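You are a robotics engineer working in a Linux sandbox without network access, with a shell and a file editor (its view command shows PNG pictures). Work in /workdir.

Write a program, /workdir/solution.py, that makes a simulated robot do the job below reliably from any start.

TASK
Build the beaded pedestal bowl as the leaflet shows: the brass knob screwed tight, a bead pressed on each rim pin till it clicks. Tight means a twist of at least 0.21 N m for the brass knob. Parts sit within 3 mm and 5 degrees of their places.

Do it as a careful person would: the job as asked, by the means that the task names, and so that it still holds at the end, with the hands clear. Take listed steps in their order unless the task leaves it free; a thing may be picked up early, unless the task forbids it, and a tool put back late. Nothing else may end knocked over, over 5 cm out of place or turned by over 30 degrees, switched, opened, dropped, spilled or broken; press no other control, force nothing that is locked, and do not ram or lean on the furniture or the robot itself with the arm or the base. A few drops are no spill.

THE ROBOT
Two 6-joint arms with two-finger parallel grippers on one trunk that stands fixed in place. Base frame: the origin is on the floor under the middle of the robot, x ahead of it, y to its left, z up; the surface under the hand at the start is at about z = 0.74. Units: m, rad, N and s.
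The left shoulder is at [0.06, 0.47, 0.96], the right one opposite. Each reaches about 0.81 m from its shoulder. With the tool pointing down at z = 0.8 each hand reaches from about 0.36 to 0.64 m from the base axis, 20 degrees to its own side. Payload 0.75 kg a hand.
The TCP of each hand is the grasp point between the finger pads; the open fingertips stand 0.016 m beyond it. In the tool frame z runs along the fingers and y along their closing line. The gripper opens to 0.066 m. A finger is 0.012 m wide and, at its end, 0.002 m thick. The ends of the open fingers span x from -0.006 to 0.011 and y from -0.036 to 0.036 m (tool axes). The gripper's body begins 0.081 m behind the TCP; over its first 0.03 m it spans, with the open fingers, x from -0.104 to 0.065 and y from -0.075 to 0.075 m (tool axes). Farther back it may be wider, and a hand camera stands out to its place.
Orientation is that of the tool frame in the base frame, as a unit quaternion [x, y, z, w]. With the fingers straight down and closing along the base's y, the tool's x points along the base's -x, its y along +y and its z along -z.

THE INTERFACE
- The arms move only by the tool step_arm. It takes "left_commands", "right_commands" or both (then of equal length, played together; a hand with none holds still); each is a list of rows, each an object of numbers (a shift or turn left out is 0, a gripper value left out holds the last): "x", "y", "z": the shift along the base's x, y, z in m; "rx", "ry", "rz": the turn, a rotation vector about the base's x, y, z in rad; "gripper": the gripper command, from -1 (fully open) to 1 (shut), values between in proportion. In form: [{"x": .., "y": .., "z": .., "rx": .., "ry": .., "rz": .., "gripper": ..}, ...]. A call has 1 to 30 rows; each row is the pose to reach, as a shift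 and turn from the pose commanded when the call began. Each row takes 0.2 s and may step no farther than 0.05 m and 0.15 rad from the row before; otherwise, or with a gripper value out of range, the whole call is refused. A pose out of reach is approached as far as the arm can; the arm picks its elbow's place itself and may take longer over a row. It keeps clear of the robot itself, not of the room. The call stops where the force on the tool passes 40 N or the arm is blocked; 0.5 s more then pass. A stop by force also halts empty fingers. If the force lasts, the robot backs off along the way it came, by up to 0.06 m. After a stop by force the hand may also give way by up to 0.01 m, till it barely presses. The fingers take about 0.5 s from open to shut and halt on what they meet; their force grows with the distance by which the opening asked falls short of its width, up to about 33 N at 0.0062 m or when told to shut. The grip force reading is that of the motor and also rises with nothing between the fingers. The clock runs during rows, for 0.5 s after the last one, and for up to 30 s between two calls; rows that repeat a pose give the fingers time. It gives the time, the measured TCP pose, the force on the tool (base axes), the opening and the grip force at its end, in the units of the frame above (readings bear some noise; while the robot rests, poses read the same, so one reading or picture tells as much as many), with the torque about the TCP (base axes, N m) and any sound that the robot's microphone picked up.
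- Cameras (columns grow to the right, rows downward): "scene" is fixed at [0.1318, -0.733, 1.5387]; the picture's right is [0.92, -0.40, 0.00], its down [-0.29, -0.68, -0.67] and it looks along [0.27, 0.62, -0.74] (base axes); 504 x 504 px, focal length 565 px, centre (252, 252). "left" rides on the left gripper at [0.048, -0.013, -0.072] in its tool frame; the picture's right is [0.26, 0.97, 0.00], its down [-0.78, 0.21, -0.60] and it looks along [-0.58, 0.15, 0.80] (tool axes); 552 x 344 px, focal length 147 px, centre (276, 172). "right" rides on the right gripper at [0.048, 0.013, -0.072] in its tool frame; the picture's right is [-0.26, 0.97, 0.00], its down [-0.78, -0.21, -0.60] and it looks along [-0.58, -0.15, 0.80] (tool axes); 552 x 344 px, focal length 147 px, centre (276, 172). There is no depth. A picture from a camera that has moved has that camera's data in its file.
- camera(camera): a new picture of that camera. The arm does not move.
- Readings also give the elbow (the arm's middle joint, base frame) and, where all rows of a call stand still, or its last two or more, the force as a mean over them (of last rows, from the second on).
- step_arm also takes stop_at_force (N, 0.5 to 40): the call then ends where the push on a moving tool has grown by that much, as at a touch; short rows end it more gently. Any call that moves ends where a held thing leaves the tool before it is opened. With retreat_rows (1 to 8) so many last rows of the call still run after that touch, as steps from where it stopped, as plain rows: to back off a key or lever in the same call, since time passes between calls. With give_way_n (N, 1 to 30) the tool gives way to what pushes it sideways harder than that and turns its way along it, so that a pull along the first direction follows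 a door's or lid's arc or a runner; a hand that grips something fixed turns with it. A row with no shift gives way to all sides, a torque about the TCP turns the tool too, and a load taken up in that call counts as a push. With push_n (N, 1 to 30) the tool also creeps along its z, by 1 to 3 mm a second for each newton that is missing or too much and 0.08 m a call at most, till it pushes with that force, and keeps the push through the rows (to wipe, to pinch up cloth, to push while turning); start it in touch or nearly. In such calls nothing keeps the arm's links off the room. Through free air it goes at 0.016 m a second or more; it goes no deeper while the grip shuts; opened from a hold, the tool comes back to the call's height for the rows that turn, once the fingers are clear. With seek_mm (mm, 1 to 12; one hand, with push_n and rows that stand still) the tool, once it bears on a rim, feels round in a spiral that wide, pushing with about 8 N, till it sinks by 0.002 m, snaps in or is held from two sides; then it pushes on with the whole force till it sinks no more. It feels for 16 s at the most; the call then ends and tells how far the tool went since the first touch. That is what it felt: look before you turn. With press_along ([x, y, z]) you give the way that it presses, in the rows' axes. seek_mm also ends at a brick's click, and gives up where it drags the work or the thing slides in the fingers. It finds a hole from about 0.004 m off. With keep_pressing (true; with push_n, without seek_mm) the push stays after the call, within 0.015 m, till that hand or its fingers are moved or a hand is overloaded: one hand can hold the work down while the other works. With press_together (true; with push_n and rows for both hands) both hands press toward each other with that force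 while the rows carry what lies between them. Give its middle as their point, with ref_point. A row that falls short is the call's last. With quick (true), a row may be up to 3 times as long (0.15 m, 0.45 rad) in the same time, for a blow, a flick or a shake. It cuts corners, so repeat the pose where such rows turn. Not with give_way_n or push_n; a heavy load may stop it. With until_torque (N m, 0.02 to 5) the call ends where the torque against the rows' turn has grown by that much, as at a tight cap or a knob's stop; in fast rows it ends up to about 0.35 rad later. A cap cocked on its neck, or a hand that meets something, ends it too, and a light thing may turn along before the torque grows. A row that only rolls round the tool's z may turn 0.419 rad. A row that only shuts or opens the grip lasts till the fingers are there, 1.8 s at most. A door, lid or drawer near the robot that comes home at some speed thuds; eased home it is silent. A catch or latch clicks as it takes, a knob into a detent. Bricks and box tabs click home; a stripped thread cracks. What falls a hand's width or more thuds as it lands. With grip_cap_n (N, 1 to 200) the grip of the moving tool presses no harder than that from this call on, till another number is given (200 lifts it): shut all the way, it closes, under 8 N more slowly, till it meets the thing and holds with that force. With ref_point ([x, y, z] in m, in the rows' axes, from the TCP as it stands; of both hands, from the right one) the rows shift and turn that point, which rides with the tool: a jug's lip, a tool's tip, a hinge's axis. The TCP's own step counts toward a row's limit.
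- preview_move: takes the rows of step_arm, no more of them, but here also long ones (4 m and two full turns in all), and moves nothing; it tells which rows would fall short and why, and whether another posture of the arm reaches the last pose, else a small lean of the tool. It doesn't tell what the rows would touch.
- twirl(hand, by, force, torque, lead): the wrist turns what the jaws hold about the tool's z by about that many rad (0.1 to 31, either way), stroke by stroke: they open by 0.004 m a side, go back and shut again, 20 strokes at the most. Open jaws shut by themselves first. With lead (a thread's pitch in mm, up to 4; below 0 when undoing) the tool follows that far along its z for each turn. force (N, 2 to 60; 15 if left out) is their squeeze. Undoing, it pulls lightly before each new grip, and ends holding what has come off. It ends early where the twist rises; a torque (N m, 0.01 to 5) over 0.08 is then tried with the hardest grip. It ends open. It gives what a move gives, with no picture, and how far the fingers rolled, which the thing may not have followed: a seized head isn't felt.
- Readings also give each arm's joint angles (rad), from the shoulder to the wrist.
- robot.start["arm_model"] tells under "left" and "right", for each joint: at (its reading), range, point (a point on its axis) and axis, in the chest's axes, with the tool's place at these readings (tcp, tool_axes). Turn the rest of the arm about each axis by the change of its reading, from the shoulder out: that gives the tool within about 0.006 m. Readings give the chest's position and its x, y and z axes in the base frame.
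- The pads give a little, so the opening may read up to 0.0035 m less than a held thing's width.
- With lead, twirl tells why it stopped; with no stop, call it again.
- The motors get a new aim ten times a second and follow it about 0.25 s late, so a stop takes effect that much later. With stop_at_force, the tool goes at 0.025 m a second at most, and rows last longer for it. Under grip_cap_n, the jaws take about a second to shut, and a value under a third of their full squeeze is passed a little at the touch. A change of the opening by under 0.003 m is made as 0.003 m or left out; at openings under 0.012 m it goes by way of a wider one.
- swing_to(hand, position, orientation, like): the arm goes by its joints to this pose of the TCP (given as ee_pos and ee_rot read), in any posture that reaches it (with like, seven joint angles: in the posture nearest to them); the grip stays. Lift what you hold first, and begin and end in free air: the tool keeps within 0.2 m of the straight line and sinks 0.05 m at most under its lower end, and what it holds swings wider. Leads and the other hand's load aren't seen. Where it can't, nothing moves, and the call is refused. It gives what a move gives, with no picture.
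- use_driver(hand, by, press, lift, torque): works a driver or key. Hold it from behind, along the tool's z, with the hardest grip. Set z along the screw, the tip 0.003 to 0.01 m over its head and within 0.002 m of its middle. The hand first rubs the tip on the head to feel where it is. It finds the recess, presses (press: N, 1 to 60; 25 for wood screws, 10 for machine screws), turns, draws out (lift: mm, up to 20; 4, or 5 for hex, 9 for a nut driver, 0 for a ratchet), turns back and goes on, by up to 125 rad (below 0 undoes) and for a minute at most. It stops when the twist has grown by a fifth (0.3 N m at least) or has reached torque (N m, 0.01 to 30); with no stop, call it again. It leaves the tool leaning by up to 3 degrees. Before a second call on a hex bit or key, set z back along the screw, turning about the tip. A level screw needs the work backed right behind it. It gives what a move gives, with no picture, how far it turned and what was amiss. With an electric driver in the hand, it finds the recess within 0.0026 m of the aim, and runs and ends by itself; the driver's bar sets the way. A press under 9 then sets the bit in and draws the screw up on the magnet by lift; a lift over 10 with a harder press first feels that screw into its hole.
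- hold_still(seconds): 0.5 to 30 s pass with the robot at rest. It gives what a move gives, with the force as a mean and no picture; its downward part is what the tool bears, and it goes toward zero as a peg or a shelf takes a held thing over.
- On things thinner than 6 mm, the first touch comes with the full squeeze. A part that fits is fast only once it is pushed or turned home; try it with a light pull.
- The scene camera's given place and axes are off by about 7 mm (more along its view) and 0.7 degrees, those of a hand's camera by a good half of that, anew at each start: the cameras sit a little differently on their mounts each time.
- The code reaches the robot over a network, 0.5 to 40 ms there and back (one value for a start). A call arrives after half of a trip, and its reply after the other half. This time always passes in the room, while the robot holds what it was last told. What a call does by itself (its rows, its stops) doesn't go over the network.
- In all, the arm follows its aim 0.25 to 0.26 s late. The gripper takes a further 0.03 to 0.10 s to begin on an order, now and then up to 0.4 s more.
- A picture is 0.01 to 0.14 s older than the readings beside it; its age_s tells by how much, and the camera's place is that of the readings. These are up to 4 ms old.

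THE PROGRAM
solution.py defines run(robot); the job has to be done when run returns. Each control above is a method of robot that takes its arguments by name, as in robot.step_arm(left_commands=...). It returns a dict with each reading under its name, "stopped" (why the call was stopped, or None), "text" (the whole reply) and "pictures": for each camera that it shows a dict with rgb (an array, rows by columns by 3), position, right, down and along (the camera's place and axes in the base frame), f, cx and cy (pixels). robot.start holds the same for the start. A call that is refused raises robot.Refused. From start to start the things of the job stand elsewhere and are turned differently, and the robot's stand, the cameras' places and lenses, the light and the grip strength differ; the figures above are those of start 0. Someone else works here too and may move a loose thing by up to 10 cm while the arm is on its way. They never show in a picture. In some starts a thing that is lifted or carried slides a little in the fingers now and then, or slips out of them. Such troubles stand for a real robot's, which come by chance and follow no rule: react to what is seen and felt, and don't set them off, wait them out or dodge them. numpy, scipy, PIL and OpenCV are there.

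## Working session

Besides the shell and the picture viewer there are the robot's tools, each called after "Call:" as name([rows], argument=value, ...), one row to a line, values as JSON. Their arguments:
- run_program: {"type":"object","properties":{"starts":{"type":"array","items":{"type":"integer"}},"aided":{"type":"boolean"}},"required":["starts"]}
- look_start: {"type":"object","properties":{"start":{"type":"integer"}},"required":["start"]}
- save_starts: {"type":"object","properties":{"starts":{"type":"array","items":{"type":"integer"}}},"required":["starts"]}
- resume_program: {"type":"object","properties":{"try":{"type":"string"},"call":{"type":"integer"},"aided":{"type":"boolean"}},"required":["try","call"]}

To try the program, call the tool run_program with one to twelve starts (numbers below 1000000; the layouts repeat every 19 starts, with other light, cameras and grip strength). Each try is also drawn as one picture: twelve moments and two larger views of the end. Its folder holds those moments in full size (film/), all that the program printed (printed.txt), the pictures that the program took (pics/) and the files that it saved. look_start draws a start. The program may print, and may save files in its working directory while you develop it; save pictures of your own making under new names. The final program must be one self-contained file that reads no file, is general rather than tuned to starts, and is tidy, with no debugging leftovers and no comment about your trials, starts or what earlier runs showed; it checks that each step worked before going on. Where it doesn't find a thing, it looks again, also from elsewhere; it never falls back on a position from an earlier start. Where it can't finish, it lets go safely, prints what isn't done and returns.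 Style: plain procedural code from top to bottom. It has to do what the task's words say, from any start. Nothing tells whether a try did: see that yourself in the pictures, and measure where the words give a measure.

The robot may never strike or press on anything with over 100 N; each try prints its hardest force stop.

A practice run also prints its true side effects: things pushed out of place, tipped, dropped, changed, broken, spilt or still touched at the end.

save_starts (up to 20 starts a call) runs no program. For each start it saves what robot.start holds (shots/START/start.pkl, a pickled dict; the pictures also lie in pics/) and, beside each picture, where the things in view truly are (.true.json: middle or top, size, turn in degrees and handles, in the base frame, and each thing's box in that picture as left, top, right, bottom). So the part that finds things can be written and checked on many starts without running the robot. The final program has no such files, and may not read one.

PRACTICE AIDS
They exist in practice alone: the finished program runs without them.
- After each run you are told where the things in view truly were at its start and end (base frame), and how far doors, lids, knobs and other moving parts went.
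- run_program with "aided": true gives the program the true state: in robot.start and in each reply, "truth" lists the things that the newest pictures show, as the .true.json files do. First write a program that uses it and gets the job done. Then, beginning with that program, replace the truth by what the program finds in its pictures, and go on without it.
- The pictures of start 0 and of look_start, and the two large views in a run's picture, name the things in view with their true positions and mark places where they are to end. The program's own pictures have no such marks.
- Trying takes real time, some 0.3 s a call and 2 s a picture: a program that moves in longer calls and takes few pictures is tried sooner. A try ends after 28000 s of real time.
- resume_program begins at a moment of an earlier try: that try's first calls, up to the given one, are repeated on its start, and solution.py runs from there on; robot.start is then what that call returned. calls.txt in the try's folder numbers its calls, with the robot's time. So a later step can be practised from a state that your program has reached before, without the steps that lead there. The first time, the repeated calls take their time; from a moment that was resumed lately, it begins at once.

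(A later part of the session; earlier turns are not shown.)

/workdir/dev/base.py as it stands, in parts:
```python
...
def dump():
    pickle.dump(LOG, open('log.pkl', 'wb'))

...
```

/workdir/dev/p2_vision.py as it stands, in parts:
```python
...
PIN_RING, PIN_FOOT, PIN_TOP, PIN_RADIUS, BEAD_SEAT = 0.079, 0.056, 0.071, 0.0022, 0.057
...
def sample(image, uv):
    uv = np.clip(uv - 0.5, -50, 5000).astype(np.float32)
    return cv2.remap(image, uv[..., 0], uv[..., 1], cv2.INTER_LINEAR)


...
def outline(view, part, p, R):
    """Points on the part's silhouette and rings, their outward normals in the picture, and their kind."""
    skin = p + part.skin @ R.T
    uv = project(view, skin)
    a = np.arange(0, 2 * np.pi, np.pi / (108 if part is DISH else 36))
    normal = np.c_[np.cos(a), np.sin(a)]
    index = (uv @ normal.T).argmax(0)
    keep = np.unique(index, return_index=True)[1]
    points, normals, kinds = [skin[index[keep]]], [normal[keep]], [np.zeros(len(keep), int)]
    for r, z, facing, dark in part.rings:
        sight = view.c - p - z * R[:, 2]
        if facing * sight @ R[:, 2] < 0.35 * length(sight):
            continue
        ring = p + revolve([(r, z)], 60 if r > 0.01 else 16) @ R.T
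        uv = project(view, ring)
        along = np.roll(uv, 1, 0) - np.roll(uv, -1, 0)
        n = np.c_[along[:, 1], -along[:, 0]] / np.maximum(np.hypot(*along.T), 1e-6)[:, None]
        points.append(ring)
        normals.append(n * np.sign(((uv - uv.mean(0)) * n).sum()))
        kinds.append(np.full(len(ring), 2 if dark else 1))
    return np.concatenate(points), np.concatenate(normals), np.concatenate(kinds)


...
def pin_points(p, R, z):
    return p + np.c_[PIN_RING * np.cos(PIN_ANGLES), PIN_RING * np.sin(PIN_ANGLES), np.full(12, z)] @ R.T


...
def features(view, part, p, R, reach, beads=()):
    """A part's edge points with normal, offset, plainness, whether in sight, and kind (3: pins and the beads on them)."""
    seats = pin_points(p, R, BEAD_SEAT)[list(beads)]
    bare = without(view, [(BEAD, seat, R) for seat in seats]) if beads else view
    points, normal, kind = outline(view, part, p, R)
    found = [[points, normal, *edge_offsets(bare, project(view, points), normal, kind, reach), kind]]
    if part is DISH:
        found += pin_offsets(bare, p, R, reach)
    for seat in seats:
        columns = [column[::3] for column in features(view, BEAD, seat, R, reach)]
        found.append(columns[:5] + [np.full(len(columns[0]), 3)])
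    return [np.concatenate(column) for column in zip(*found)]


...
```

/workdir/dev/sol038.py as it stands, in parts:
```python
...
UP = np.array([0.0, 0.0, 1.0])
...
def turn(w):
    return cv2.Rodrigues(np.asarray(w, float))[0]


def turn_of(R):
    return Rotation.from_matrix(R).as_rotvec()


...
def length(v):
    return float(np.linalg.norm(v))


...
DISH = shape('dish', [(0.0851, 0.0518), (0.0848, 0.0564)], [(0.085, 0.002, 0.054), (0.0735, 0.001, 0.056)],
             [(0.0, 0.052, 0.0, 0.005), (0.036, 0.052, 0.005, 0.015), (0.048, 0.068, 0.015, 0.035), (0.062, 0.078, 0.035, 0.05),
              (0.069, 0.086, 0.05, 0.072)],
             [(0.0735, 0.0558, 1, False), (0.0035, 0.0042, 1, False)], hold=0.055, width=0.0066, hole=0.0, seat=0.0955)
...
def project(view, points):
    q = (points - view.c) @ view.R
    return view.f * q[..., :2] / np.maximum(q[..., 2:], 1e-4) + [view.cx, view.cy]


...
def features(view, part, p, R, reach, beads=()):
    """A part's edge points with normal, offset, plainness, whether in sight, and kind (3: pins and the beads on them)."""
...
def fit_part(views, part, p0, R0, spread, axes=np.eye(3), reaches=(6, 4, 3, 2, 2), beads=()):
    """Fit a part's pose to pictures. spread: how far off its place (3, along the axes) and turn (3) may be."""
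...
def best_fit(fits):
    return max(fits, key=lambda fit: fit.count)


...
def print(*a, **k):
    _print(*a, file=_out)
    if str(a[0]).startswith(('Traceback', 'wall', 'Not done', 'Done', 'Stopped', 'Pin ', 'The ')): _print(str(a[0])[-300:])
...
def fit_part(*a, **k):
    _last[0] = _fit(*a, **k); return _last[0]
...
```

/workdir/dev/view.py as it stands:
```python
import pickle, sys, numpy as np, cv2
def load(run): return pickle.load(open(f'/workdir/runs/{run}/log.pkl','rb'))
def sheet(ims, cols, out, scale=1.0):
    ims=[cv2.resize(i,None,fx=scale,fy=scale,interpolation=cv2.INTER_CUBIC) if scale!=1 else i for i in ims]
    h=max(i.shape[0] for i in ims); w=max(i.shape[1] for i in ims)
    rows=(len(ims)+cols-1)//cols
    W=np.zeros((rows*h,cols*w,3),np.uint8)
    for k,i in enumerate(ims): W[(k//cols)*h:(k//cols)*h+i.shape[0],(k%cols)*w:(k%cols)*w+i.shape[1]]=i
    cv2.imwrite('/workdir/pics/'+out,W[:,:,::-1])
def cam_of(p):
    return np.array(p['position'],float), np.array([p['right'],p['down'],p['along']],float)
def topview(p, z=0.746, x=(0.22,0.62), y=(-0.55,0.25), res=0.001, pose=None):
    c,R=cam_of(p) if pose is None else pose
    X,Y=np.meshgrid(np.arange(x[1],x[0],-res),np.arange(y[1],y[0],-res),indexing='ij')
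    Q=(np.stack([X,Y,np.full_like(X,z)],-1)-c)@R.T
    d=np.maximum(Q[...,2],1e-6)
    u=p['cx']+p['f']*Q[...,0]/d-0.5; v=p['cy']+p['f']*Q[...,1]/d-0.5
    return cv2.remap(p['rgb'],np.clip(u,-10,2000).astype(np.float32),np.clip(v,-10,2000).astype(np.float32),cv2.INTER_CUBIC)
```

```bash
cd /workdir/dev && cat > t32.py <<'E'
from rp import *
import time
def line(f,r):
    h=r['R'].T@(f.p-r['p'])*1000
    return 'held %s sw %.2f out %.2f ring %.2f pins %.2f n %d'%(np.round(h,1),f.swell,f.outline,f.ring,f.pins,f.count)
out=[]
t0=time.time()
for fn in sorted(glob.glob('dd/*.pkl')):
    rs=pickle.load(open(fn,'rb')); print(fn)
    for r in rs:
        v,Sp,SR,H=r['view'],r['p'],r['R'],r['before']; p,R=Sp+SR@H[0],SR@H[1]
        tips = [turn(SR @ [x, y, 0.0]) for x in (0.0, -0.07, 0.07) for y in (0.0, -0.04, 0.04)]
        fs=[fit_part([v], DISH, Sp + T @ (p - Sp)+d*SR[:,2], T @ R@turn(a*UP), [0.003] * 3 + [0.05] * 3) for T in tips for d in (-.004,0,.004) for a in (-.04,0,.04)]
        b=best_fit(fs)
        a=fit_part([v],DISH,Sp+SR@r['after'][0],SR@r['after'][1],[1e-5]*6,reaches=(2,))
        d=SR@r['after'][0]+Sp-b.p
        rot=np.degrees(turn_of(SR.T@b.R@H[1].T))
        print('  ',r['i'],'before',np.round(H[0]*1000,1),'rot',np.round(rot,1),'| online',np.round(r['after'][0]*1000,1),'n',a.count,'| best',line(b,r),'| off',np.round(d*1000,1))
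        r['best']=(SR.T@(b.p-Sp),SR.T@b.R,b.count)
    pickle.dump(rs,open(fn,'wb'))
print(time.time()-t0)
E
python t32.py | cut -c1-220
```

```text
dd/038_18.pkl
   84 before [-0.6 40.  74.4] rot [ 3.6 -0.2 -1.5] | online [ 0.4 35.  76.6] n 63 | best held [ 0.4 35.  76.6] sw 0.21 out 0.95 ring 1.00 pins 1.00 n 64 | off [-0.  0.  0.]
   87 before [ 0.4 35.  76.6] rot [ 0.1 -0.2  0.1] | online [ 0.4 35.  76.7] n 53 | best held [ 0.4 35.  76.6] sw 0.22 out 0.96 ring 0.69 pins 1.00 n 54 | off [ 0.   0.1 -0. ]
   89 before [ 0.4 35.  76.7] rot [-0.1  0.1  0. ] | online [ 0.5 34.9 76.8] n 51 | best held [ 0.6 35.1 77.2] sw 0.25 out 0.78 ring 0.77 pins 1.00 n 53 | off [-0.  -0.4  0.3]
   91 before [ 0.5 34.9 76.8] rot [ 0.1 -0.2 -0.2] | online [ 0.5 34.9 76.8] n 52 | best held [ 0.3 34.7 76.2] sw 0.14 out 0.74 ring 0.83 pins 1.00 n 54 | off [-0.1  0.5 -0.4]
   103 before [ 0.5 34.9 76.8] rot [-0.1 -0.1 -0.1] | online [ 0.4 35.2 77.2] n 56 | best held [ 0.4 35.1 77.1] sw 0.22 out 0.74 ring 0.91 pins 1.00 n 57 | off [ 0.1  0.1 -0.1]
dd/038_19.pkl
   99 before [ 0.3 39.5 74.2] rot [ 3.5 -0.1 -1.5] | online [ 1.1 35.2 75.9] n 66 | best held [ 1.1 35.2 75.7] sw 0.19 out 1.00 ring 1.00 pins 1.00 n 66 | off [ 0.   0.2 -0.1]
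   102 before [ 1.1 35.2 75.9] rot [-0.   0.  -0.1] | online [ 1.1 35.3 76.3] n 57 | best held [ 1.1 35.3 76.3] sw 0.16 out 0.96 ring 0.77 pins 1.00 n 57 | off [ 0.  0. -0.]
   104 before [ 1.1 35.3 76.3] rot [ 0.2  0.1 -0. ] | online [ 1.2 35.1 76.3] n 53 | best held [ 1.2 34.9 75.7] sw 0.11 out 0.86 ring 0.77 pins 0.88 n 53 | off [ 0.1  0.5 -0.3]
   106 before [ 1.2 35.1 76.3] rot [ 0.   0.1 -0. ] | online [ 1.3 35.1 76.2] n 52 | best held [ 1.3 35.1 76.2] sw 0.12 out 0.83 ring 0.77 pins 0.88 n 53 | off [ 0. -0.  0.]
   114 before [ 1.3 35.1 76.2] rot [-0.  -0.2 -0.1] | online [ 1.1 35.1 76.2] n 62 | best held [ 1.1 35.2 76.4] sw 0.17 out 0.91 ring 0.97 pins 0.88 n 62 | off [-0.1 -0.2  0.1]
dd/038_20.pkl
   98 before [ 0.3 39.3 74.8] rot [ 3.4 -0.3 -0.6] | online [ 0.3 35.2 76.4] n 74 | best held [ 0.3 35.2 76.4] sw 0.28 out 1.00 ring 0.97 pins 0.89 n 74 | off [-0. -0.  0.]
   101 before [ 0.3 35.2 76.4] rot [ 0.   0.1 -0.1] | online [ 0.4 35.3 76.9] n 66 | best held [ 0.4 35.2 76.7] sw 0.32 out 0.96 ring 0.77 pins 1.00 n 66 | off [-0.1  0.3 -0.2]
   103 before [ 0.4 35.3 76.9] rot [ 0.1 -0.1 -0.1] | online [ 0.3 35.3 77.1] n 60 | best held [ 0.3 35.1 76.6] sw 0.26 out 0.81 ring 0.77 pins 1.00 n 61 | off [-0.2  0.4 -0.3]
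   105 before [ 0.3 35.3 77.1] rot [ 0.2 -0.  -0. ] | online [ 0.3 35.2 77.1] n 61 | best held [ 0.3 35.1 76.7] sw 0.23 out 0.81 ring 0.77 pins 1.00 n 61 | off [-0.1  0.4 -0.2]
   115 before [ 0.3 35.2 77.1] rot [ 0.1 -0.   0. ] | online [ 0.3 34.9 76.8] n 67 | best held [ 0.3 35.  76.9] sw 0.28 out 0.85 ring 0.92 pins 1.00 n 68 | off [ 0.  -0.1  0.1]
dd/038_21.pkl
   103 before [ 0.7 39.3 75. ] rot [ 3.6 -0.8 -0.4] | online [-0.1 34.8 77.1] n 64 | best held [-0.1 34.7 76.9] sw 0.06 out 0.96 ring 1.00 pins 1.00 n 64 | off [ 0.1  0.2 -0.1]
   106 before [-0.1 34.8 77.1] rot [ 0.1 -0.1 -0.1] | online [ 0.  34.8 77.4] n 56 | best held [-0.  34.7 77.1] sw 0.11 out 1.00 ring 0.76 pins 1.00 n 57 | off [ 0.   0.2 -0.2]
   108 before [ 0.  34.8 77.4] rot [ 0.  -0.  -0.1] | online [-0.1 34.7 77.2] n 53 | best held [-0.3 34.6 77.1] sw 0.08 out 0.91 ring 0.74 pins 0.88 n 53 | off [-0.1  0.1 -0. ]
   110 before [-0.1 34.7 77.2] rot [ 0.1 -0.2 -0. ] | online [-0.2 34.5 76.9] n 56 | best held [-0.2 34.6 76.9] sw 0.03 out 1.00 ring 0.74 pins 1.00 n 56 | off [-0.1  0.  -0. ]
   120 before [-0.2 34.5 76.9] rot [ 0.   0.1 -0.1] | online [-0.1 34.6 77.3] n 61 | best held [-0.1 34.6 77.1] sw 0.04 out 0.91 ring 0.94 pins 1.00 n 61 | off [ 0.1  0.1 -0.1]
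dd/038_22.pkl
   79 before [ 1.7 36.9 76.1] rot [ 4.  -0.2 -0.2] | online [ 1.4 34.4 78.6] n 69 | best held [ 1.4 34.3 78.3] sw 0.10 out 1.00 ring 0.97 pins 1.00 n 69 | off [ 0.1  0.2 -0.2]
   82 before [ 1.4 34.4 78.6] rot [ 0.1 -0.   0. ] | online [ 1.4 34.3 78.8] n 62 | best held [ 1.4 34.3 78.8] sw 0.14 out 1.00 ring 0.81 pins 1.00 n 63 | off [-0. -0.  0.]
   84 before [ 1.4 34.3 78.8] rot [ 0. -0.  0.] | online [ 1.4 34.4 79. ] n 57 | best held [ 1.4 34.3 78.7] sw 0.05 out 0.84 ring 0.75 pins 1.00 n 57 | off [ 0.1  0.2 -0.2]
   86 before [ 1.4 34.4 79. ] rot [ 0.2 -0.  -0.1] | online [ 1.4 34.3 78.8] n 58 | best held [ 1.4 34.2 78.5] sw -0.02 out 0.88 ring 0.75 pins 1.00 n 58 | off [ 0.   0.2 -0.2]
   92 before [ 1.4 34.3 78.8] rot [-0.2 -0.4 -0.1] | online [ 0.8 34.6 78.5] n 61 | best held [ 0.8 34.6 78.5] sw 0.01 out 0.92 ring 0.86 pins 0.89 n 62 | off [-0.  0. -0.]
dd/038_23.pkl
   87 before [-0.8 39.6 74.5] rot [ 3.4 -0.5 -1.7] | online [-0.2 35.  77. ] n 56 | best held [-0.3 35.  77.2] sw 0.22 out 0.95 ring 0.97 pins 1.00 n 57 | off [-0.1 -0.2  0.2]
   90 before [-0.2 35.  77. ] rot [-1.6  2.1  1.1] | online [ 3.  36.9 71.1] n 45 | best held [ 3.  37.  71.2] sw 0.30 out 1.00 ring 0.72 pins 1.00 n 45 | off [-0.  -0.1  0.1]
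   92 before [ 3.  36.9 71.1] rot [ 0.4  0.3 -0.7] | online [ 2.7 36.4 70.3] n 41 | best held [ 2.  36.1 69.5] sw 0.18 out 0.82 ring 0.72 pins 1.00 n 43 | off [-0.5  0.8 -0.5]
   94 before [ 2.7 36.4 70.3] rot [-0.1 -0.2  0.1] | online [ 3.  36.5 70.4] n 43 | best held [ 2.9 36.6 70.8] sw 0.22 out 0.81 ring 0.75 pins 1.00 n 43 | off [-0.2 -0.3  0.2]
   100 before [ 3.  36.5 70.4] rot [ 0.1 -0.4 -0. ] | online [ 2.9 36.6 70.6] n 48 | best held [ 2.9 36.6 70.6] sw 0.19 out 0.81 ring 0.91 pins 1.00 n 48 | off [ 0.  0. -0.]
dd/038_24.pkl
   90 before [ 0.8 38.5 75.4] rot [ 3.7 -0.2 -0.3] | online [ 0.7 34.7 77.7] n 66 | best held [ 0.8 34.8 78. ] sw 0.11 out 1.00 ring 0.97 pins 1.00 n 67 | off [ 0.  -0.2  0.1]
   93 before [ 0.7 34.7 77.7] rot [-0.1  0.   0.1] | online [ 0.9 34.7 78.1] n 60 | best held [ 0.9 34.9 78.5] sw 0.13 out 0.96 ring 0.78 pins 1.00 n 59 | off [-0.1 -0.4  0.3]
   95 before [ 0.9 34.7 78.1] rot [-0.1 -0.1  0. ] | online [ 0.9 34.6 77.7] n 55 | best held [ 0.8 34.9 78.5] sw 0.10 out 0.83 ring 0.78 pins 1.00 n 56 | off [-0.2 -0.6  0.4]
   97 before [ 0.9 34.6 77.7] rot [-0.  -0.1 -0.1] | online [ 0.8 34.6 77.9] n 57 | best held [ 0.8 34.6 77.9] sw 0.09 out 0.91 ring 0.78 pins 1.00 n 57 | off [ 0. -0. -0.]
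   105 before [ 0.8 34.6 77.9] rot [-0.4 -0.1  0.1] | online [ 0.9 34.9 78.4] n 58 | best held [ 0.8 35.2 79. ] sw 0.10 out 0.88 ring 0.86 pins 1.00 n 60 | off [-0.2 -0.5  0.3]
dd/038_25.pkl
   96 before [-0.9 39.6 74.4] rot [ 3.6 -0.2 -2.2] | online [-0.  34.9 76.5] n 65 | best held [-0.  34.9 76.5] sw 0.19 out 1.00 ring 1.00 pins 1.00 n 65 | off [ 0.  0. -0.]
   99 before [-0.  34.9 76.5] rot [-0.1 -0.1  0.1] | online [ 0.1 35.  77.1] n 58 | best held [ 0.1 35.  77.1] sw 0.23 out 1.00 ring 0.78 pins 1.00 n 58 | off [-0. -0.  0.]
   101 before [ 0.1 35.  77.1] rot [ 0.  -0.  -0.1] | online [ 0.1 34.9 77. ] n 55 | best held [-0.  34.9 77.1] sw 0.20 out 0.83 ring 0.81 pins 1.00 n 56 | off [-0.1 -0.   0. ]
   103 before [ 0.1 34.9 77. ] rot [-0.1 -0.1  0. ] | online [ 0.  34.8 76.9] n 53 | best held [ 0.1 35.  77.3] sw 0.27 out 0.83 ring 0.78 pins 1.00 n 54 | off [-0.  -0.4  0.3]
   114 before [ 0.  34.8 76.9] rot [-0. -0. -0.] | online [-0.1 34.9 76.9] n 57 | best held [-0.  34.9 76.9] sw 0.21 out 0.91 ring 0.81 pins 1.00 n 57 | off [ 0. -0.  0.]
dd/038_26.pkl
   79 before [ 0.3 37.9 75.6] rot [ 3.7 -0.4 -1.2] | online [ 0.4 34.6 77.7] n 55 | best held [ 0.5 34.7 77.7] sw 0.21 out 1.00 ring 0.91 pins 1.00 n 57 | off [ 0.1 -0.1  0. ]
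   82 before [ 0.4 34.6 77.7] rot [-0.1  0.   0.1] | online [ 0.5 34.5 77.8] n 50 | best held [ 0.5 34.7 78.1] sw 0.17 out 0.95 ring 0.76 pins 1.00 n 51 | off [-0.1 -0.3  0.2]
   84 before [ 0.5 34.5 77.8] rot [ 0.1  0.3 -0.4] | online [ 0.2 34.  77.1] n 49 | best held [ 0.2 34.1 77.3] sw 0.13 out 0.95 ring 0.74 pins 0.86 n 50 | off [-0.1 -0.1  0.1]
   86 before [ 0.2 34.  77.1] rot [-0.  -0.1  0.1] | online [ 0.1 33.9 76.9] n 49 | best held [ 0.3 34.1 77.2] sw 0.10 out 0.95 ring 0.74 pins 0.86 n 50 | off [ 0.1 -0.3  0.2]
   92 before [ 0.1 33.9 76.9] rot [-0.1 -0.1  0.1] | online [ 0.2 34.1 77.2] n 57 | best held [ 0.2 34.2 77.5] sw 0.14 out 0.95 ring 0.97 pins 0.86 n 58 | off [-0.  -0.2  0.2]
dd/038_27.pkl
   84 before [ 0.3 39.1 74.6] rot [ 3.8 -0.4 -0.9] | online [-0.1 34.6 76.4] n 61 | best held [-0.1 34.5 76.3] sw 0.20 out 0.95 ring 1.00 pins 1.00 n 61 | off [ 0.   0.1 -0.1]
   87 before [-0.1 34.6 76.4] rot [-0.   0.2 -0.2] | online [-0.3 34.5 76.7] n 51 | best held [-0.2 34.5 76.7] sw 0.28 out 0.95 ring 0.77 pins 0.86 n 53 | off [ 0.1 -0.   0. ]
   89 before [-0.3 34.5 76.7] rot [ 0.2  0.4 -0.5] | online [-0.  34.6 76.9] n 47 | best held [-0.8 33.9 75.7] sw 0.16 out 0.76 ring 0.77 pins 0.86 n 49 | off [-0.4  1.4 -0.5]
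   91 before [-0.  34.6 76.9] rot [-0.1 -0.   0.1] | online [-0.3 34.4 76.8] n 48 | best held [ 0.1 34.7 77.3] sw 0.32 out 0.77 ring 0.77 pins 1.00 n 51 | off [ 0.2 -0.6  0.3]
   99 before [-0.3 34.4 76.8] rot [-0.  -0.1 -0.2] | online [-0.5 34.5 76.6] n 53 | best held [-0.6 34.4 76.5] sw 0.18 out 0.81 ring 0.94 pins 0.86 n 56 | off [ 0.   0.1 -0.1]
dd/038_28.pkl
   86 before [-0.3 39.4 74.2] rot [ 3.7 -0.4 -2.6] | online [ 1.1 34.7 76.4] n 64 | best held [ 1.1 34.7 76.3] sw 0.22 out 0.95 ring 1.00 pins 1.00 n 64 | off [ 0.   0.1 -0.1]
   89 before [ 1.1 34.7 76.4] rot [-0.1 -0.   0. ] | online [ 1.2 34.8 76.8] n 56 | best held [ 1.2 34.8 76.9] sw 0.28 out 0.96 ring 0.78 pins 1.00 n 57 | off [-0.  -0.1  0.1]
   91 before [ 1.2 34.8 76.8] rot [ 0.1 -0.  -0. ] | online [ 1.1 34.7 76.6] n 55 | best held [ 1.2 34.7 76.6] sw 0.20 out 0.91 ring 0.75 pins 1.00 n 55 | off [ 0.1  0.  -0. ]
   93 before [ 1.1 34.7 76.6] rot [-0.1  0.   0. ] | online [ 1.1 34.7 76.8] n 55 | best held [ 1.1 34.8 77. ] sw 0.30 out 0.96 ring 0.78 pins 1.00 n 57 | off [-0.1 -0.3  0.2]
   100 before [ 1.1 34.7 76.8] rot [-0.4 -0.4  0.1] | online [ 0.7 35.3 76.9] n 59 | best held [ 0.7 35.3 76.9] sw 0.23 out 0.91 ring 0.89 pins 1.00 n 60 | off [0. 0. 0.]
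dd/038_29.pkl
   93 before [-0.7 40.4 74.6] rot [ 3.6 -0.5 -1.9] | online [ 0.3 34.9 76.4] n 64 | best held [ 0.3 34.9 76.4] sw 0.15 out 1.00 ring 1.00 pins 1.00 n 64 | off [ 0.  0. -0.]
   96 before [ 0.3 34.9 76.4] rot [-1.1  0.7  0.8] | online [ 0.5 34.9 75.1] n 39 | best held [ 1.4 36.4 72.7] sw 0.17 out 0.95 ring 0.76 pins 1.00 n 50 | off [ 0.9 -0.1 -2.9]
   98 before [ 0.5 34.9 75.1] rot [-2.9  0.1  0.7] | online [ 1.2 36.3 72.7] n 47 | best held [ 1.1 40.2 79.5] sw -0.12 out 1.00 ring 0.72 pins 0.57 n 53 | off [-2.  -6.8  3.4]
   100 before [ 1.2 36.3 72.7] rot [ 0.  0. -0.] | online [ 1.3 36.3 72.7] n 49 | best held [ 1.3 36.3 72.8] sw 0.24 out 0.95 ring 0.76 pins 1.00 n 50 | off [ 0.  -0.1  0. ]
   108 before [ 1.3 36.3 72.7] rot [-0.2 -0.2 -0.1] | online [ 1.2 36.6 72.6] n 54 | best held [ 1.1 36.6 72.5] sw 0.21 out 0.95 ring 0.88 pins 0.86 n 54 | off [-0.1  0.  -0. ]
dd/040_31.pkl
   101 before [ 0.6 38.1 76.2] rot [ 3.6 -0.5 -1.5] | online [ 0.6 34.9 77.9] n 75 | best held [ 0.6 34.9 77.9] sw 0.18 out 0.96 ring 1.00 pins 1.00 n 75 | off [-0. -0.  0.]
   104 before [ 0.6 34.9 77.9] rot [0.1 0.1 0.1] | online [ 0.8 34.9 78.3] n 67 | best held [ 0.8 34.8 78. ] sw 0.20 out 0.96 ring 0.79 pins 1.00 n 67 | off [ 0.1  0.3 -0.2]
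   106 before [ 0.8 34.9 78.3] rot [-0.  -0.1 -0.1] | online [ 0.6 34.8 78.3] n 64 | best held [ 0.6 35.  78.6] sw 0.23 out 0.89 ring 0.79 pins 1.00 n 65 | off [-0.1 -0.3  0.2]
   108 before [ 0.6 34.8 78.3] rot [-0.  -0.1 -0. ] | online [ 0.5 34.8 78.2] n 61 | best held [ 0.5 34.9 78.4] sw 0.18 out 0.81 ring 0.79 pins 1.00 n 62 | off [-0.1 -0.2  0.2]
   117 before [ 0.5 34.8 78.2] rot [ 0.2  0.  -0.1] | online [ 0.5 34.5 77.6] n 68 | best held [ 0.5 34.5 77.6] sw 0.15 out 0.88 ring 0.95 pins 1.00 n 69 | off [-0. -0.  0.]
dd/040_32.pkl
   92 before [-0.8 40.  74.3] rot [ 5.8  0.3 -2.4] | online [-0.9 36.1 77. ] n 40 | best held [ 0.  34.7 73.4] sw 0.21 out 0.95 ring 0.51 pins 1.00 n 42 | off [ 1.7  2.8 -2.3]
   121 before [-1.1 39.8 74.6] rot [ 3.7 -0.3 -1.8] | online [-0.9 36.3 77.6] n 38 | best held [ 0.1 34.7 76.7] sw 0.23 out 0.95 ring 1.00 pins 1.00 n 61 | off [1.4 1.6 0.1]
   124 before [-0.9 36.3 77.6] rot [-1.2 -0.2  0.1] | online [-0.6 37.6 80.5] n 44 | best held [-0.6 37.9 81.3] sw 0.25 out 0.95 ring 0.63 pins 0.50 n 46 | off [-0.1 -0.7  0.5]
   126 before [-0.6 37.6 80.5] rot [-0.6 -0.1 -0.2] | online [-0.8 38.3 82.3] n 43 | best held [-0.8 38.3 82.3] sw 0.21 out 0.95 ring 0.63 pins 0.38 n 45 | off [-0.   0.1 -0. ]
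   128 before [-0.8 38.3 82.3] rot [0.3 0.  0. ] | online [-0.8 38.3 82.4] n 44 | best held [-0.8 37.9 81.3] sw 0.21 out 0.95 ring 0.63 pins 0.50 n 46 | off [ 0.2  0.9 -0.6]
   140 before [-0.8 38.3 82.4] rot [-5.5 -0.5  1.5] | online [-0.3 44.2 84.1] n 41 | best held [-0.6 44.7 85.6] sw -0.23 out 0.92 ring 0.61 pins 0.33 n 48 | off [-0.6 -1.1  1. ]
   173 before [-0.6 38.8 75.5] rot [ 3.8 -3.   0.7] | online [-1.2 34.4 77.4] n 55 | best held [-1.3 34.3 77.4] sw 0.24 out 0.95 ring 1.00 pins 0.00 n 56 | off [-0.1  0.1 -0. ]
   176 before [-1.2 34.4 77.4] rot [-0.1 -0.1  0.1] | online [-1.1 34.5 77.6] n 46 | best held [-1.1 34.6 77.9] sw 0.29 out 0.96 ring 0.74 pins 0.00 n 48 | off [-0.1 -0.2  0.2]
   178 before [-1.1 34.5 77.6] rot [-0.2 -1.4  2.2] | online [-1.2 34.4 77.6] n 41 | best held [-1.4 34.3 77.5] sw 0.26 out 0.82 ring 0.77 pins 0.00 n 45 | off [-0.1  0.3 -0.1]
   180 before [-1.2 34.4 77.6] rot [-0.  -1.5  2.3] | online [-1.2 34.5 77.8] n 41 | best held [-1.3 34.2 77.2] sw 0.23 out 0.77 ring 0.77 pins 0.00 n 44 | off [ 0.1  0.6 -0.3]
   187 before [-1.2 34.5 77.8] rot [-0.1  1.4 -3.6] | online [-2.  35.  78.1] n 50 | best held [-2.  35.1 78.5] sw 0.28 out 0.74 ring 0.97 pins 0.00 n 51 | off [-0.1 -0.3  0.2]
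dd/040_38.pkl
   104 before [-0.7 40.1 74.2] rot [ 3.8  0.6 -1.7] | online [ 0.2 31.8 82. ] n 71 | best held [ 1.9 34.1 81.1] sw -0.28 out 0.48 ring 0.56 pins 0.78 n 39 | off [ 1.2 -1.9 -2.1]
   107 before [ 0.2 31.8 82. ] rot [-0.6 -0.1  0.1] | online [ 0.2 32.5 82.5] n 63 | best held [ 0.2 32.7 83.1] sw 0.11 out 0.96 ring 0.79 pins 1.00 n 64 | off [-0.2 -0.5  0.4]
   109 before [ 0.2 32.5 82.5] rot [ 0.2  0.  -0. ] | online [ 0.2 32.3 81.9] n 61 | best held [ 0.2 32.1 81.6] sw 0.02 out 0.88 ring 0.78 pins 1.00 n 61 | off [ 0.1  0.3 -0.2]
   111 before [ 0.2 32.3 81.9] rot [-2.  -0.6  0.6] | online [ 0.2 32.4 82.3] n 59 | best held [ 0.2 35.8 89.5] sw -0.19 out 0.81 ring 0.76 pins 0.90 n 60 | off [-1.8 -6.8  3.8]
   122 before [ 0.2 32.4 82.3] rot [-0.1  0.  -0. ] | online [ 0.3 32.5 82.4] n 63 | best held [ 0.3 32.6 82.4] sw 0.05 out 0.88 ring 0.84 pins 1.00 n 64 | off [-0.  -0.1  0. ]
243.48298382759094
```

```bash
cd /workdir/dev; cat > t33.py <<'E'
from rp import *
ims=[]
for fn,i in (('038_29',98),('040_38',111),('040_32',126)):
    r=[r for r in pickle.load(open('dd/%s.pkl'%fn,'rb')) if r['i']==i][0]
    for H in (r['after'],r['best']) if fn!='040_32' else ([x for x in pickle.load(open('dd/%s.pkl'%fn,'rb')) if x['i']==121][0]['best'],r['best']):
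        p,R=r['p']+r['R']@H[0],r['R']@H[1]; v=r['view']
        pts,n,off,q,seen,kind=features(v,DISH,p,R,2)
        im=cv2.resize((255*(v.rgb/255.)**(1/1.5)).astype(np.uint8)[0:200,200:480],None,fx=3,fy=3,interpolation=cv2.INTER_CUBIC)
        for u,o,qq,s,k in zip(project(v,pts),off,q,seen,kind):
            if s and abs(u).max()<2000: cv2.circle(im,(int((u[0]-200)*3),int(u[1]*3)),2,(0,255,0) if abs(o)<0.9 and qq>0.25 else (255,0,0),-1)
        ims.append(im)
sheet(ims,2,'a.png')
E
python t33.py
```

```text
(no output)
```

View /workdir/pics/a.png

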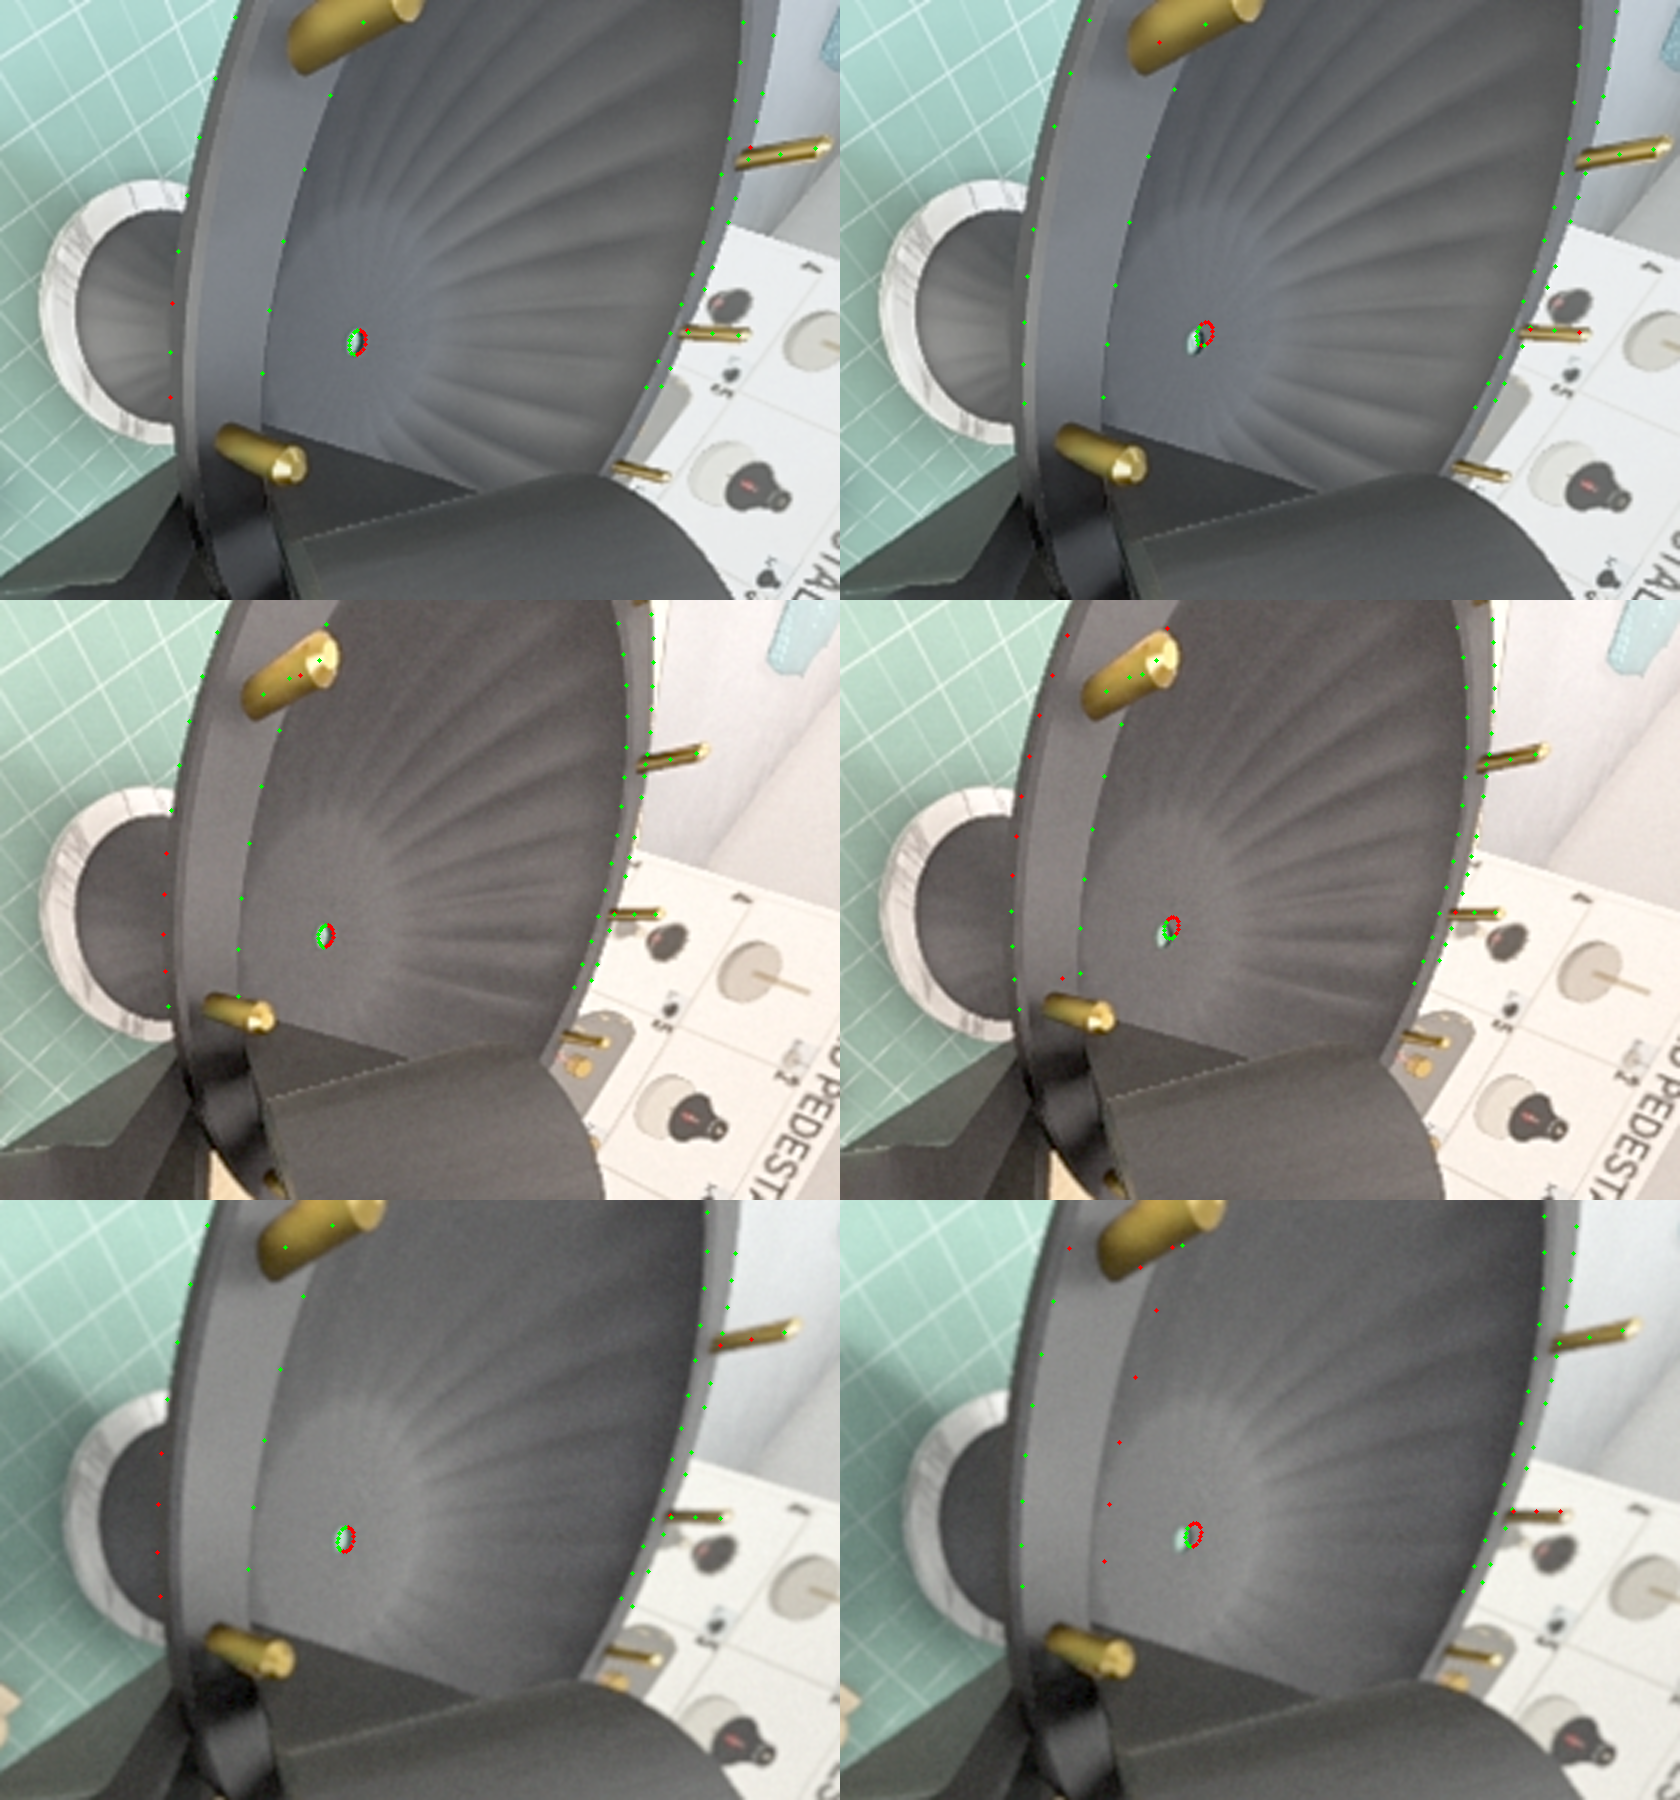

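```bash
cd /workdir/dev && sed -i 's/np.pi \/ (108 if part is DISH else 36)/np.pi \/ (108 if part.name == '"'dish'"' else 36)/; s/^    if part is DISH:\n        found/XX/' p2_vision.py && python - <<'E'
s=open('/workdir/dev/p2_vision.py').read()
a="""    if part is DISH:
        found += pin_offsets"""
assert a in s
s=s.replace(a,"""    if part.name == 'dish':
        found += pin_offsets""")
open('/workdir/dev/p2_vision.py','w').write(s)
E
cat > t34.py <<'E'
from rp import *
import time
mode=sys.argv[1]
def variant(rings): return SimpleNamespace(**{**vars(DISH),'rings':rings})
P={'a':variant(DISH.rings+[(0.0848,0.0564,1,False)]),'b':variant(DISH.rings+[(0.0845,0.0564,1,False),(0.0845,0.0564,1,False)])}[mode[0]]
if 'p' in mode:
    _po=pin_offsets
    def pin_offsets(view,p,R,reach):
        c=np.zeros_like(view.clear); c[2:-2,2:-2]=1
        return _po(SimpleNamespace(**{**vars(view),'clear':c}),p,R,reach)
marg=[]
for fn in sorted(glob.glob('dd/*.pkl')):
    rs=pickle.load(open(fn,'rb'))
    for k,r in enumerate(rs):
        if r['i']>=140 and '040_32' in fn or k%5 not in (1,3) and not ('040_32' in fn or '038_29' in fn): continue
        H=r['after']
        if '040_32' in fn: H=rs[1]['best']
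        if '038_29' in fn and k==1: H=r['best']
        v,Sp,SR=r['view'],r['p'],r['R']; p,R=Sp+SR@H[0],SR@H[1]
        tips=[turn(SR@[x,0,0]) for x in (0,-.035,.035)]
        fs=[fit_part([v],P,Sp+T@(p-Sp)+d*SR[:,2],T@R,[0.003]*3+[0.05]*3) for T in tips for d in (0,-.008,-.004,.004,.008)]
        near=[f for f in fs if length(f.p-p)<0.0025]; far=[f for f in fs if length(f.p-p)>=0.0025]
        if not near: print(fn,r['i'],'NO NEAR',np.round((best_fit(fs).p-p)*1000,1)); continue
        b=best_fit(near); w=best_fit(far) if far else None
        marg.append(b.count-(w.count if w else 0))
        print(fn[3:9],r['i'],'true n %d pins %.2f off %s'%(b.count,b.pins,np.round((b.p-p)*1000,1)),len(near),'| false',w and ('n %d pins %.2f'%(w.count,w.pins),np.round(SR.T@(w.p-p)*1000,1)))
print(sorted(marg))
E
(python t34.py a > a.txt &  python t34.py ap > ap.txt; wait); cat a.txt; tail -n 1 ap.txt
```

```text
038_18 87 true n 66 pins 1.00 off [ 0.1  0.5 -0.3] 7 | false ('n 53 pins 0.67', array([-1.2, -0.9,  4.5]))
038_18 91 true n 64 pins 1.00 off [0.  0.  0.1] 6 | false ('n 65 pins 0.88', array([-0. ,  3. ,  5.7]))
038_19 102 true n 66 pins 1.00 off [ 0.   0.1 -0. ] 7 | false ('n 53 pins 0.75', array([-0.9, -1.8,  2.1]))
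038_19 106 true n 62 pins 0.88 off [ 0.1  0.7 -0.4] 7 | false ('n 54 pins 0.44', array([-1.7,  0.5,  6.8]))
038_20 101 true n 81 pins 1.00 off [ 0.1 -0.3  0.3] 7 | false ('n 63 pins 0.78', array([-0.9, -1.5,  3.2]))
038_20 105 true n 75 pins 1.00 off [ 0.2 -0.6  0.5] 6 | false ('n 69 pins 1.00', array([-0.2,  1.6,  2.8]))
038_21 106 true n 65 pins 1.00 off [-0.2 -0.7  0.6] 7 | false ('n 60 pins 0.75', array([-1.7, -0.6,  6.4]))
038_21 110 true n 66 pins 1.00 off [ 0.1  0.  -0. ] 8 | false ('n 56 pins 0.75', array([-1.5, -1.1,  4.2]))
038_22 82 true n 72 pins 1.00 off [ 0.   0.1 -0. ] 7 | false ('n 64 pins 0.67', array([-1.5, -1. ,  5.1]))
038_22 86 true n 70 pins 1.00 off [-0.1 -0.2  0.2] 7 | false ('n 64 pins 0.67', array([-1.4, -1.2,  4. ]))
038_23 90 true n 53 pins 1.00 off [-0.1 -0.2  0.2] 11 | false ('n 37 pins 0.67', array([ 1.3,  2.1, -2. ]))
038_23 94 true n 50 pins 1.00 off [ 0.2  0.2 -0.1] 5 | false ('n 52 pins 0.33', array([-1.4, -0.1,  5.7]))
038_24 93 true n 70 pins 1.00 off [ 0.1  0.4 -0.2] 8 | false ('n 63 pins 0.75', array([-1. , -1.1,  3.8]))
038_24 97 true n 69 pins 1.00 off [-0.1 -0.5  0.4] 7 | false ('n 60 pins 0.62', array([-1. , -1.1,  3. ]))
038_25 99 true n 68 pins 1.00 off [-0.  -0.   0.1] 8 | false ('n 58 pins 0.62', array([-1.4, -0.7,  6.8]))
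038_25 103 true n 62 pins 1.00 off [-0.  -0.   0.1] 6 | false ('n 62 pins 1.00', array([0. , 2.6, 5.2]))
038_26 82 true n 59 pins 0.86 off [ 0.3  0.6 -0.4] 7 | false ('n 56 pins 0.71', array([-1.3,  0. ,  5.8]))
038_26 86 true n 58 pins 0.86 off [ 0.1  0.3 -0.1] 6 | false ('n 50 pins 0.50', array([-0.9, -0.3,  4.5]))
038_27 87 true n 61 pins 0.86 off [-0.1  0.1  0. ] 7 | false ('n 54 pins 0.67', array([-0.5, -1.2,  3.2]))
038_27 91 true n 59 pins 1.00 off [-0.1  0.1  0.1] 5 | false ('n 67 pins 0.86', array([0.1, 2.8, 5.5]))
038_28 89 true n 65 pins 1.00 off [ 0.1  0.2 -0.1] 8 | false ('n 52 pins 0.75', array([-0.8, -1.6,  2.8]))
038_28 93 true n 65 pins 1.00 off [ 0.  -0.1  0.1] 6 | false ('n 66 pins 1.00', array([0.1, 2.9, 5.7]))
038_29 93 true n 75 pins 1.00 off [-0.  0.  0.] 8 | false ('n 57 pins 0.62', array([-2.2,  0.7,  7.3]))
038_29 96 true n 60 pins 1.00 off [-0.  -0.4  0.3] 8 | false ('n 58 pins 0.71', array([-1.6, -0.2,  5.9]))
038_29 98 true n 58 pins 0.86 off [ 0.1 -0.  -0. ] 7 | false ('n 53 pins 0.50', array([-2.2,  0.9,  7. ]))
038_29 100 true n 59 pins 0.86 off [-0.  -0.5  0.3] 8 | false ('n 49 pins 0.71', array([-1.1, -0.1,  5.4]))
038_29 108 true n 63 pins 0.86 off [ 0.1  0.2 -0.1] 6 | false ('n 51 pins 0.25', array([-2. ,  1.6,  8.3]))
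040_31 104 true n 79 pins 1.00 off [0.  0.  0.1] 8 | false ('n 65 pins 0.78', array([-1.5, -1. ,  5.6]))
040_31 108 true n 76 pins 1.00 off [ 0.2  0.4 -0.2] 6 | false ('n 71 pins 0.78', array([-0.1,  2.3,  4.8]))
040_32 92 true n 72 pins 1.00 off [ 0.1  0.1 -0.1] 7 | false ('n 51 pins 0.43', array([-1.3, -0.3,  5. ]))
040_32 121 true n 71 pins 1.00 off [ 0.1  0.3 -0.1] 7 | false ('n 53 pins 0.43', array([-1.1,  0.2,  5.6]))
040_32 124 true n 62 pins 1.00 off [ 0.   0.9 -0.6] 8 | false ('n 56 pins 0.57', array([-0.8, -1.2,  3.3]))
040_32 126 true n 60 pins 0.86 off [ 0.1  1.2 -0.7] 5 | false ('n 58 pins 0.43', array([0.2, 3. , 6.1]))
040_32 128 true n 59 pins 0.86 off [-0.2  0.6 -0.3] 7 | false ('n 54 pins 0.71', array([-0.7, -1.4,  2.7]))
040_38 107 true n 74 pins 1.00 off [ 0.   0.1 -0. ] 7 | false ('n 68 pins 0.60', array([-1.9, -0.3,  7.7]))
040_38 111 true n 69 pins 1.00 off [ 0.  0. -0.] 7 | false ('n 57 pins 0.60', array([-1.8,  0.1,  6.8]))
[-8, -2, -1, -1, 0, 2, 2, 3, 5, 5, 5, 5, 6, 6, 6, 6, 7, 7, 8, 8, 8, 9, 10, 10, 10, 12, 12, 13, 13, 13, 14, 16, 18, 18, 18, 21]
[-8, -2, -1, -1, 0, 2, 2, 3, 5, 5, 5, 5, 6, 6, 6, 6, 7, 7, 8, 8, 8, 9, 10, 10, 10, 12, 12, 13, 13, 13, 14, 16, 18, 18, 18, 21]
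```

```bash
cd /workdir/dev && cp bak038/p2_vision.py p2_vision.py && cat > t35.py <<'E'
from rp import *
part=int(sys.argv[1]); out=[]
for fn in sorted(glob.glob('dd/*.pkl'))[part::2]:
    rs=pickle.load(open(fn,'rb'))
    for k,r in enumerate(rs):
        if r['i']>=140 and '040_32' in fn: continue
        H=r['after']
        if '040_32' in fn: H=rs[1]['best']
        if '038_29' in fn and k==1: H=r['best']
        v,Sp,SR=r['view'],r['p'],r['R']; p,R=Sp+SR@H[0],SR@H[1]
        tips=[turn(SR@[x,y,0]) for x in (0,-.035,.035) for y in (0,-.03,.03)]
        fs=[fit_part([v],DISH,Sp+T@(p-Sp)+d*SR[:,2],T@R,[0.003]*3+[0.05]*3) for T in tips for d in (0,-.008,-.004,.004,.008)]
        out.append((fn[3:9],r['i'],v,p,R,fs))
pickle.dump(out,open('pool%d.pkl'%part,'wb'))
E
(python t35.py 0 & python t35.py 1; wait); cat > t36.py <<'E'
from rp import *
pool=sorted(pickle.load(open('pool0.pkl','rb'))+pickle.load(open('pool1.pkl','rb')),key=lambda x:x[:2])
def brass(view,fit):
    """feet and tops of near pins"""
    R=fit.R; 
    def yel(z):
        P=pin_points(fit.p,R,z); c=sample(view.image,project(view,P)[None])[0]
        return np.clip(((c[:,0]+c[:,1]-2*c[:,2])/(c.sum(1)+60)-0.08)/0.12,0,1)
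    near=np.linalg.norm(pin_points(fit.p,R,PIN_TOP)-view.c,axis=1)<0.1
    return ((yel(PIN_FOOT+0.000)+yel(PIN_FOOT+0.002)+yel(PIN_TOP-0.002)+yel(PIN_TOP)-yel(PIN_FOOT-0.004)-yel(PIN_TOP+0.004))*near).sum()
nn=np.nan_to_num
keys={'count':lambda v,f:f.count,'c+25pins':lambda v,f:f.count+25*nn(f.pins),'shares':lambda v,f:20*(nn(f.outline)+nn(f.ring)+nn(f.pins)),
 'c+brass':lambda v,f:f.count+25*nn(f.pins)+4*brass(v,f),'brass':lambda v,f:brass(v,f),'c+pins+sw':lambda v,f:f.count+25*nn(f.pins)-15*abs(f.swell-0.18)}
for name,key in keys.items():
    m=[];err=[]
    for run,i,v,p,R,fs in pool:
        s=np.array([key(v,f) for f in fs]); d=np.array([length(f.p-p) for f in fs])
        m.append(s[d<0.0025].max()-s[d>=0.0025].max()); err.append(length((fs[s.argmax()].p-p)[:2])*1000)
    print(name,np.round(sorted(m)[:14],1),'median',np.median(m),'| lateral err',np.round(sorted(err)[-8:],1))
E
python t36.py
```

```text
count [-5 -2 -1  0  0  1  1  1  1  3  3  3  4  5] median 11.0 | lateral err [0.8 0.8 0.9 0.9 1.4 6.5 6.9 7.4]
c+25pins [-1.9  1.   3.2  3.6  4.6  6.   8.4  8.7  9.  10.1 10.5 10.6 11.5 11.7] median 19.333333333333343 | lateral err [0.7 0.7 0.7 0.8 0.8 0.8 0.9 6.5]
shares [0.7 2.4 2.5 3.5 4.3 4.6 7.2 7.3 7.6 7.8 8.  8.8 8.8 8.8] median 12.962962962962969 | lateral err [0.8 0.8 0.8 0.9 0.9 0.9 0.9 1.1]
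c+brass [13.3 15.9 18.  18.6 18.7 18.9 18.9 19.2 19.3 19.8 19.9 19.9 20.1 20.3] median 24.005348205566406 | lateral err [0.6 0.6 0.7 0.7 0.7 0.8 0.9 1.1]
brass [-1.8 -1.7 -1.6 -1.4 -0.7 -0.5 -0.4 -0.4 -0.4 -0.4 -0.3 -0.2 -0.2 -0.2] median 0.0 | lateral err [1.7 1.9 1.9 2.3 2.3 2.7 2.7 3.3]
c+pins+sw [-0.8  3.4  4.3  5.7  6.4  7.8  8.7 11.  11.9 12.2 12.2 13.2 13.7 13.9] median 19.470342337951962 | lateral err [0.7 0.7 0.8 0.8 0.8 0.9 1.  6.5]
```

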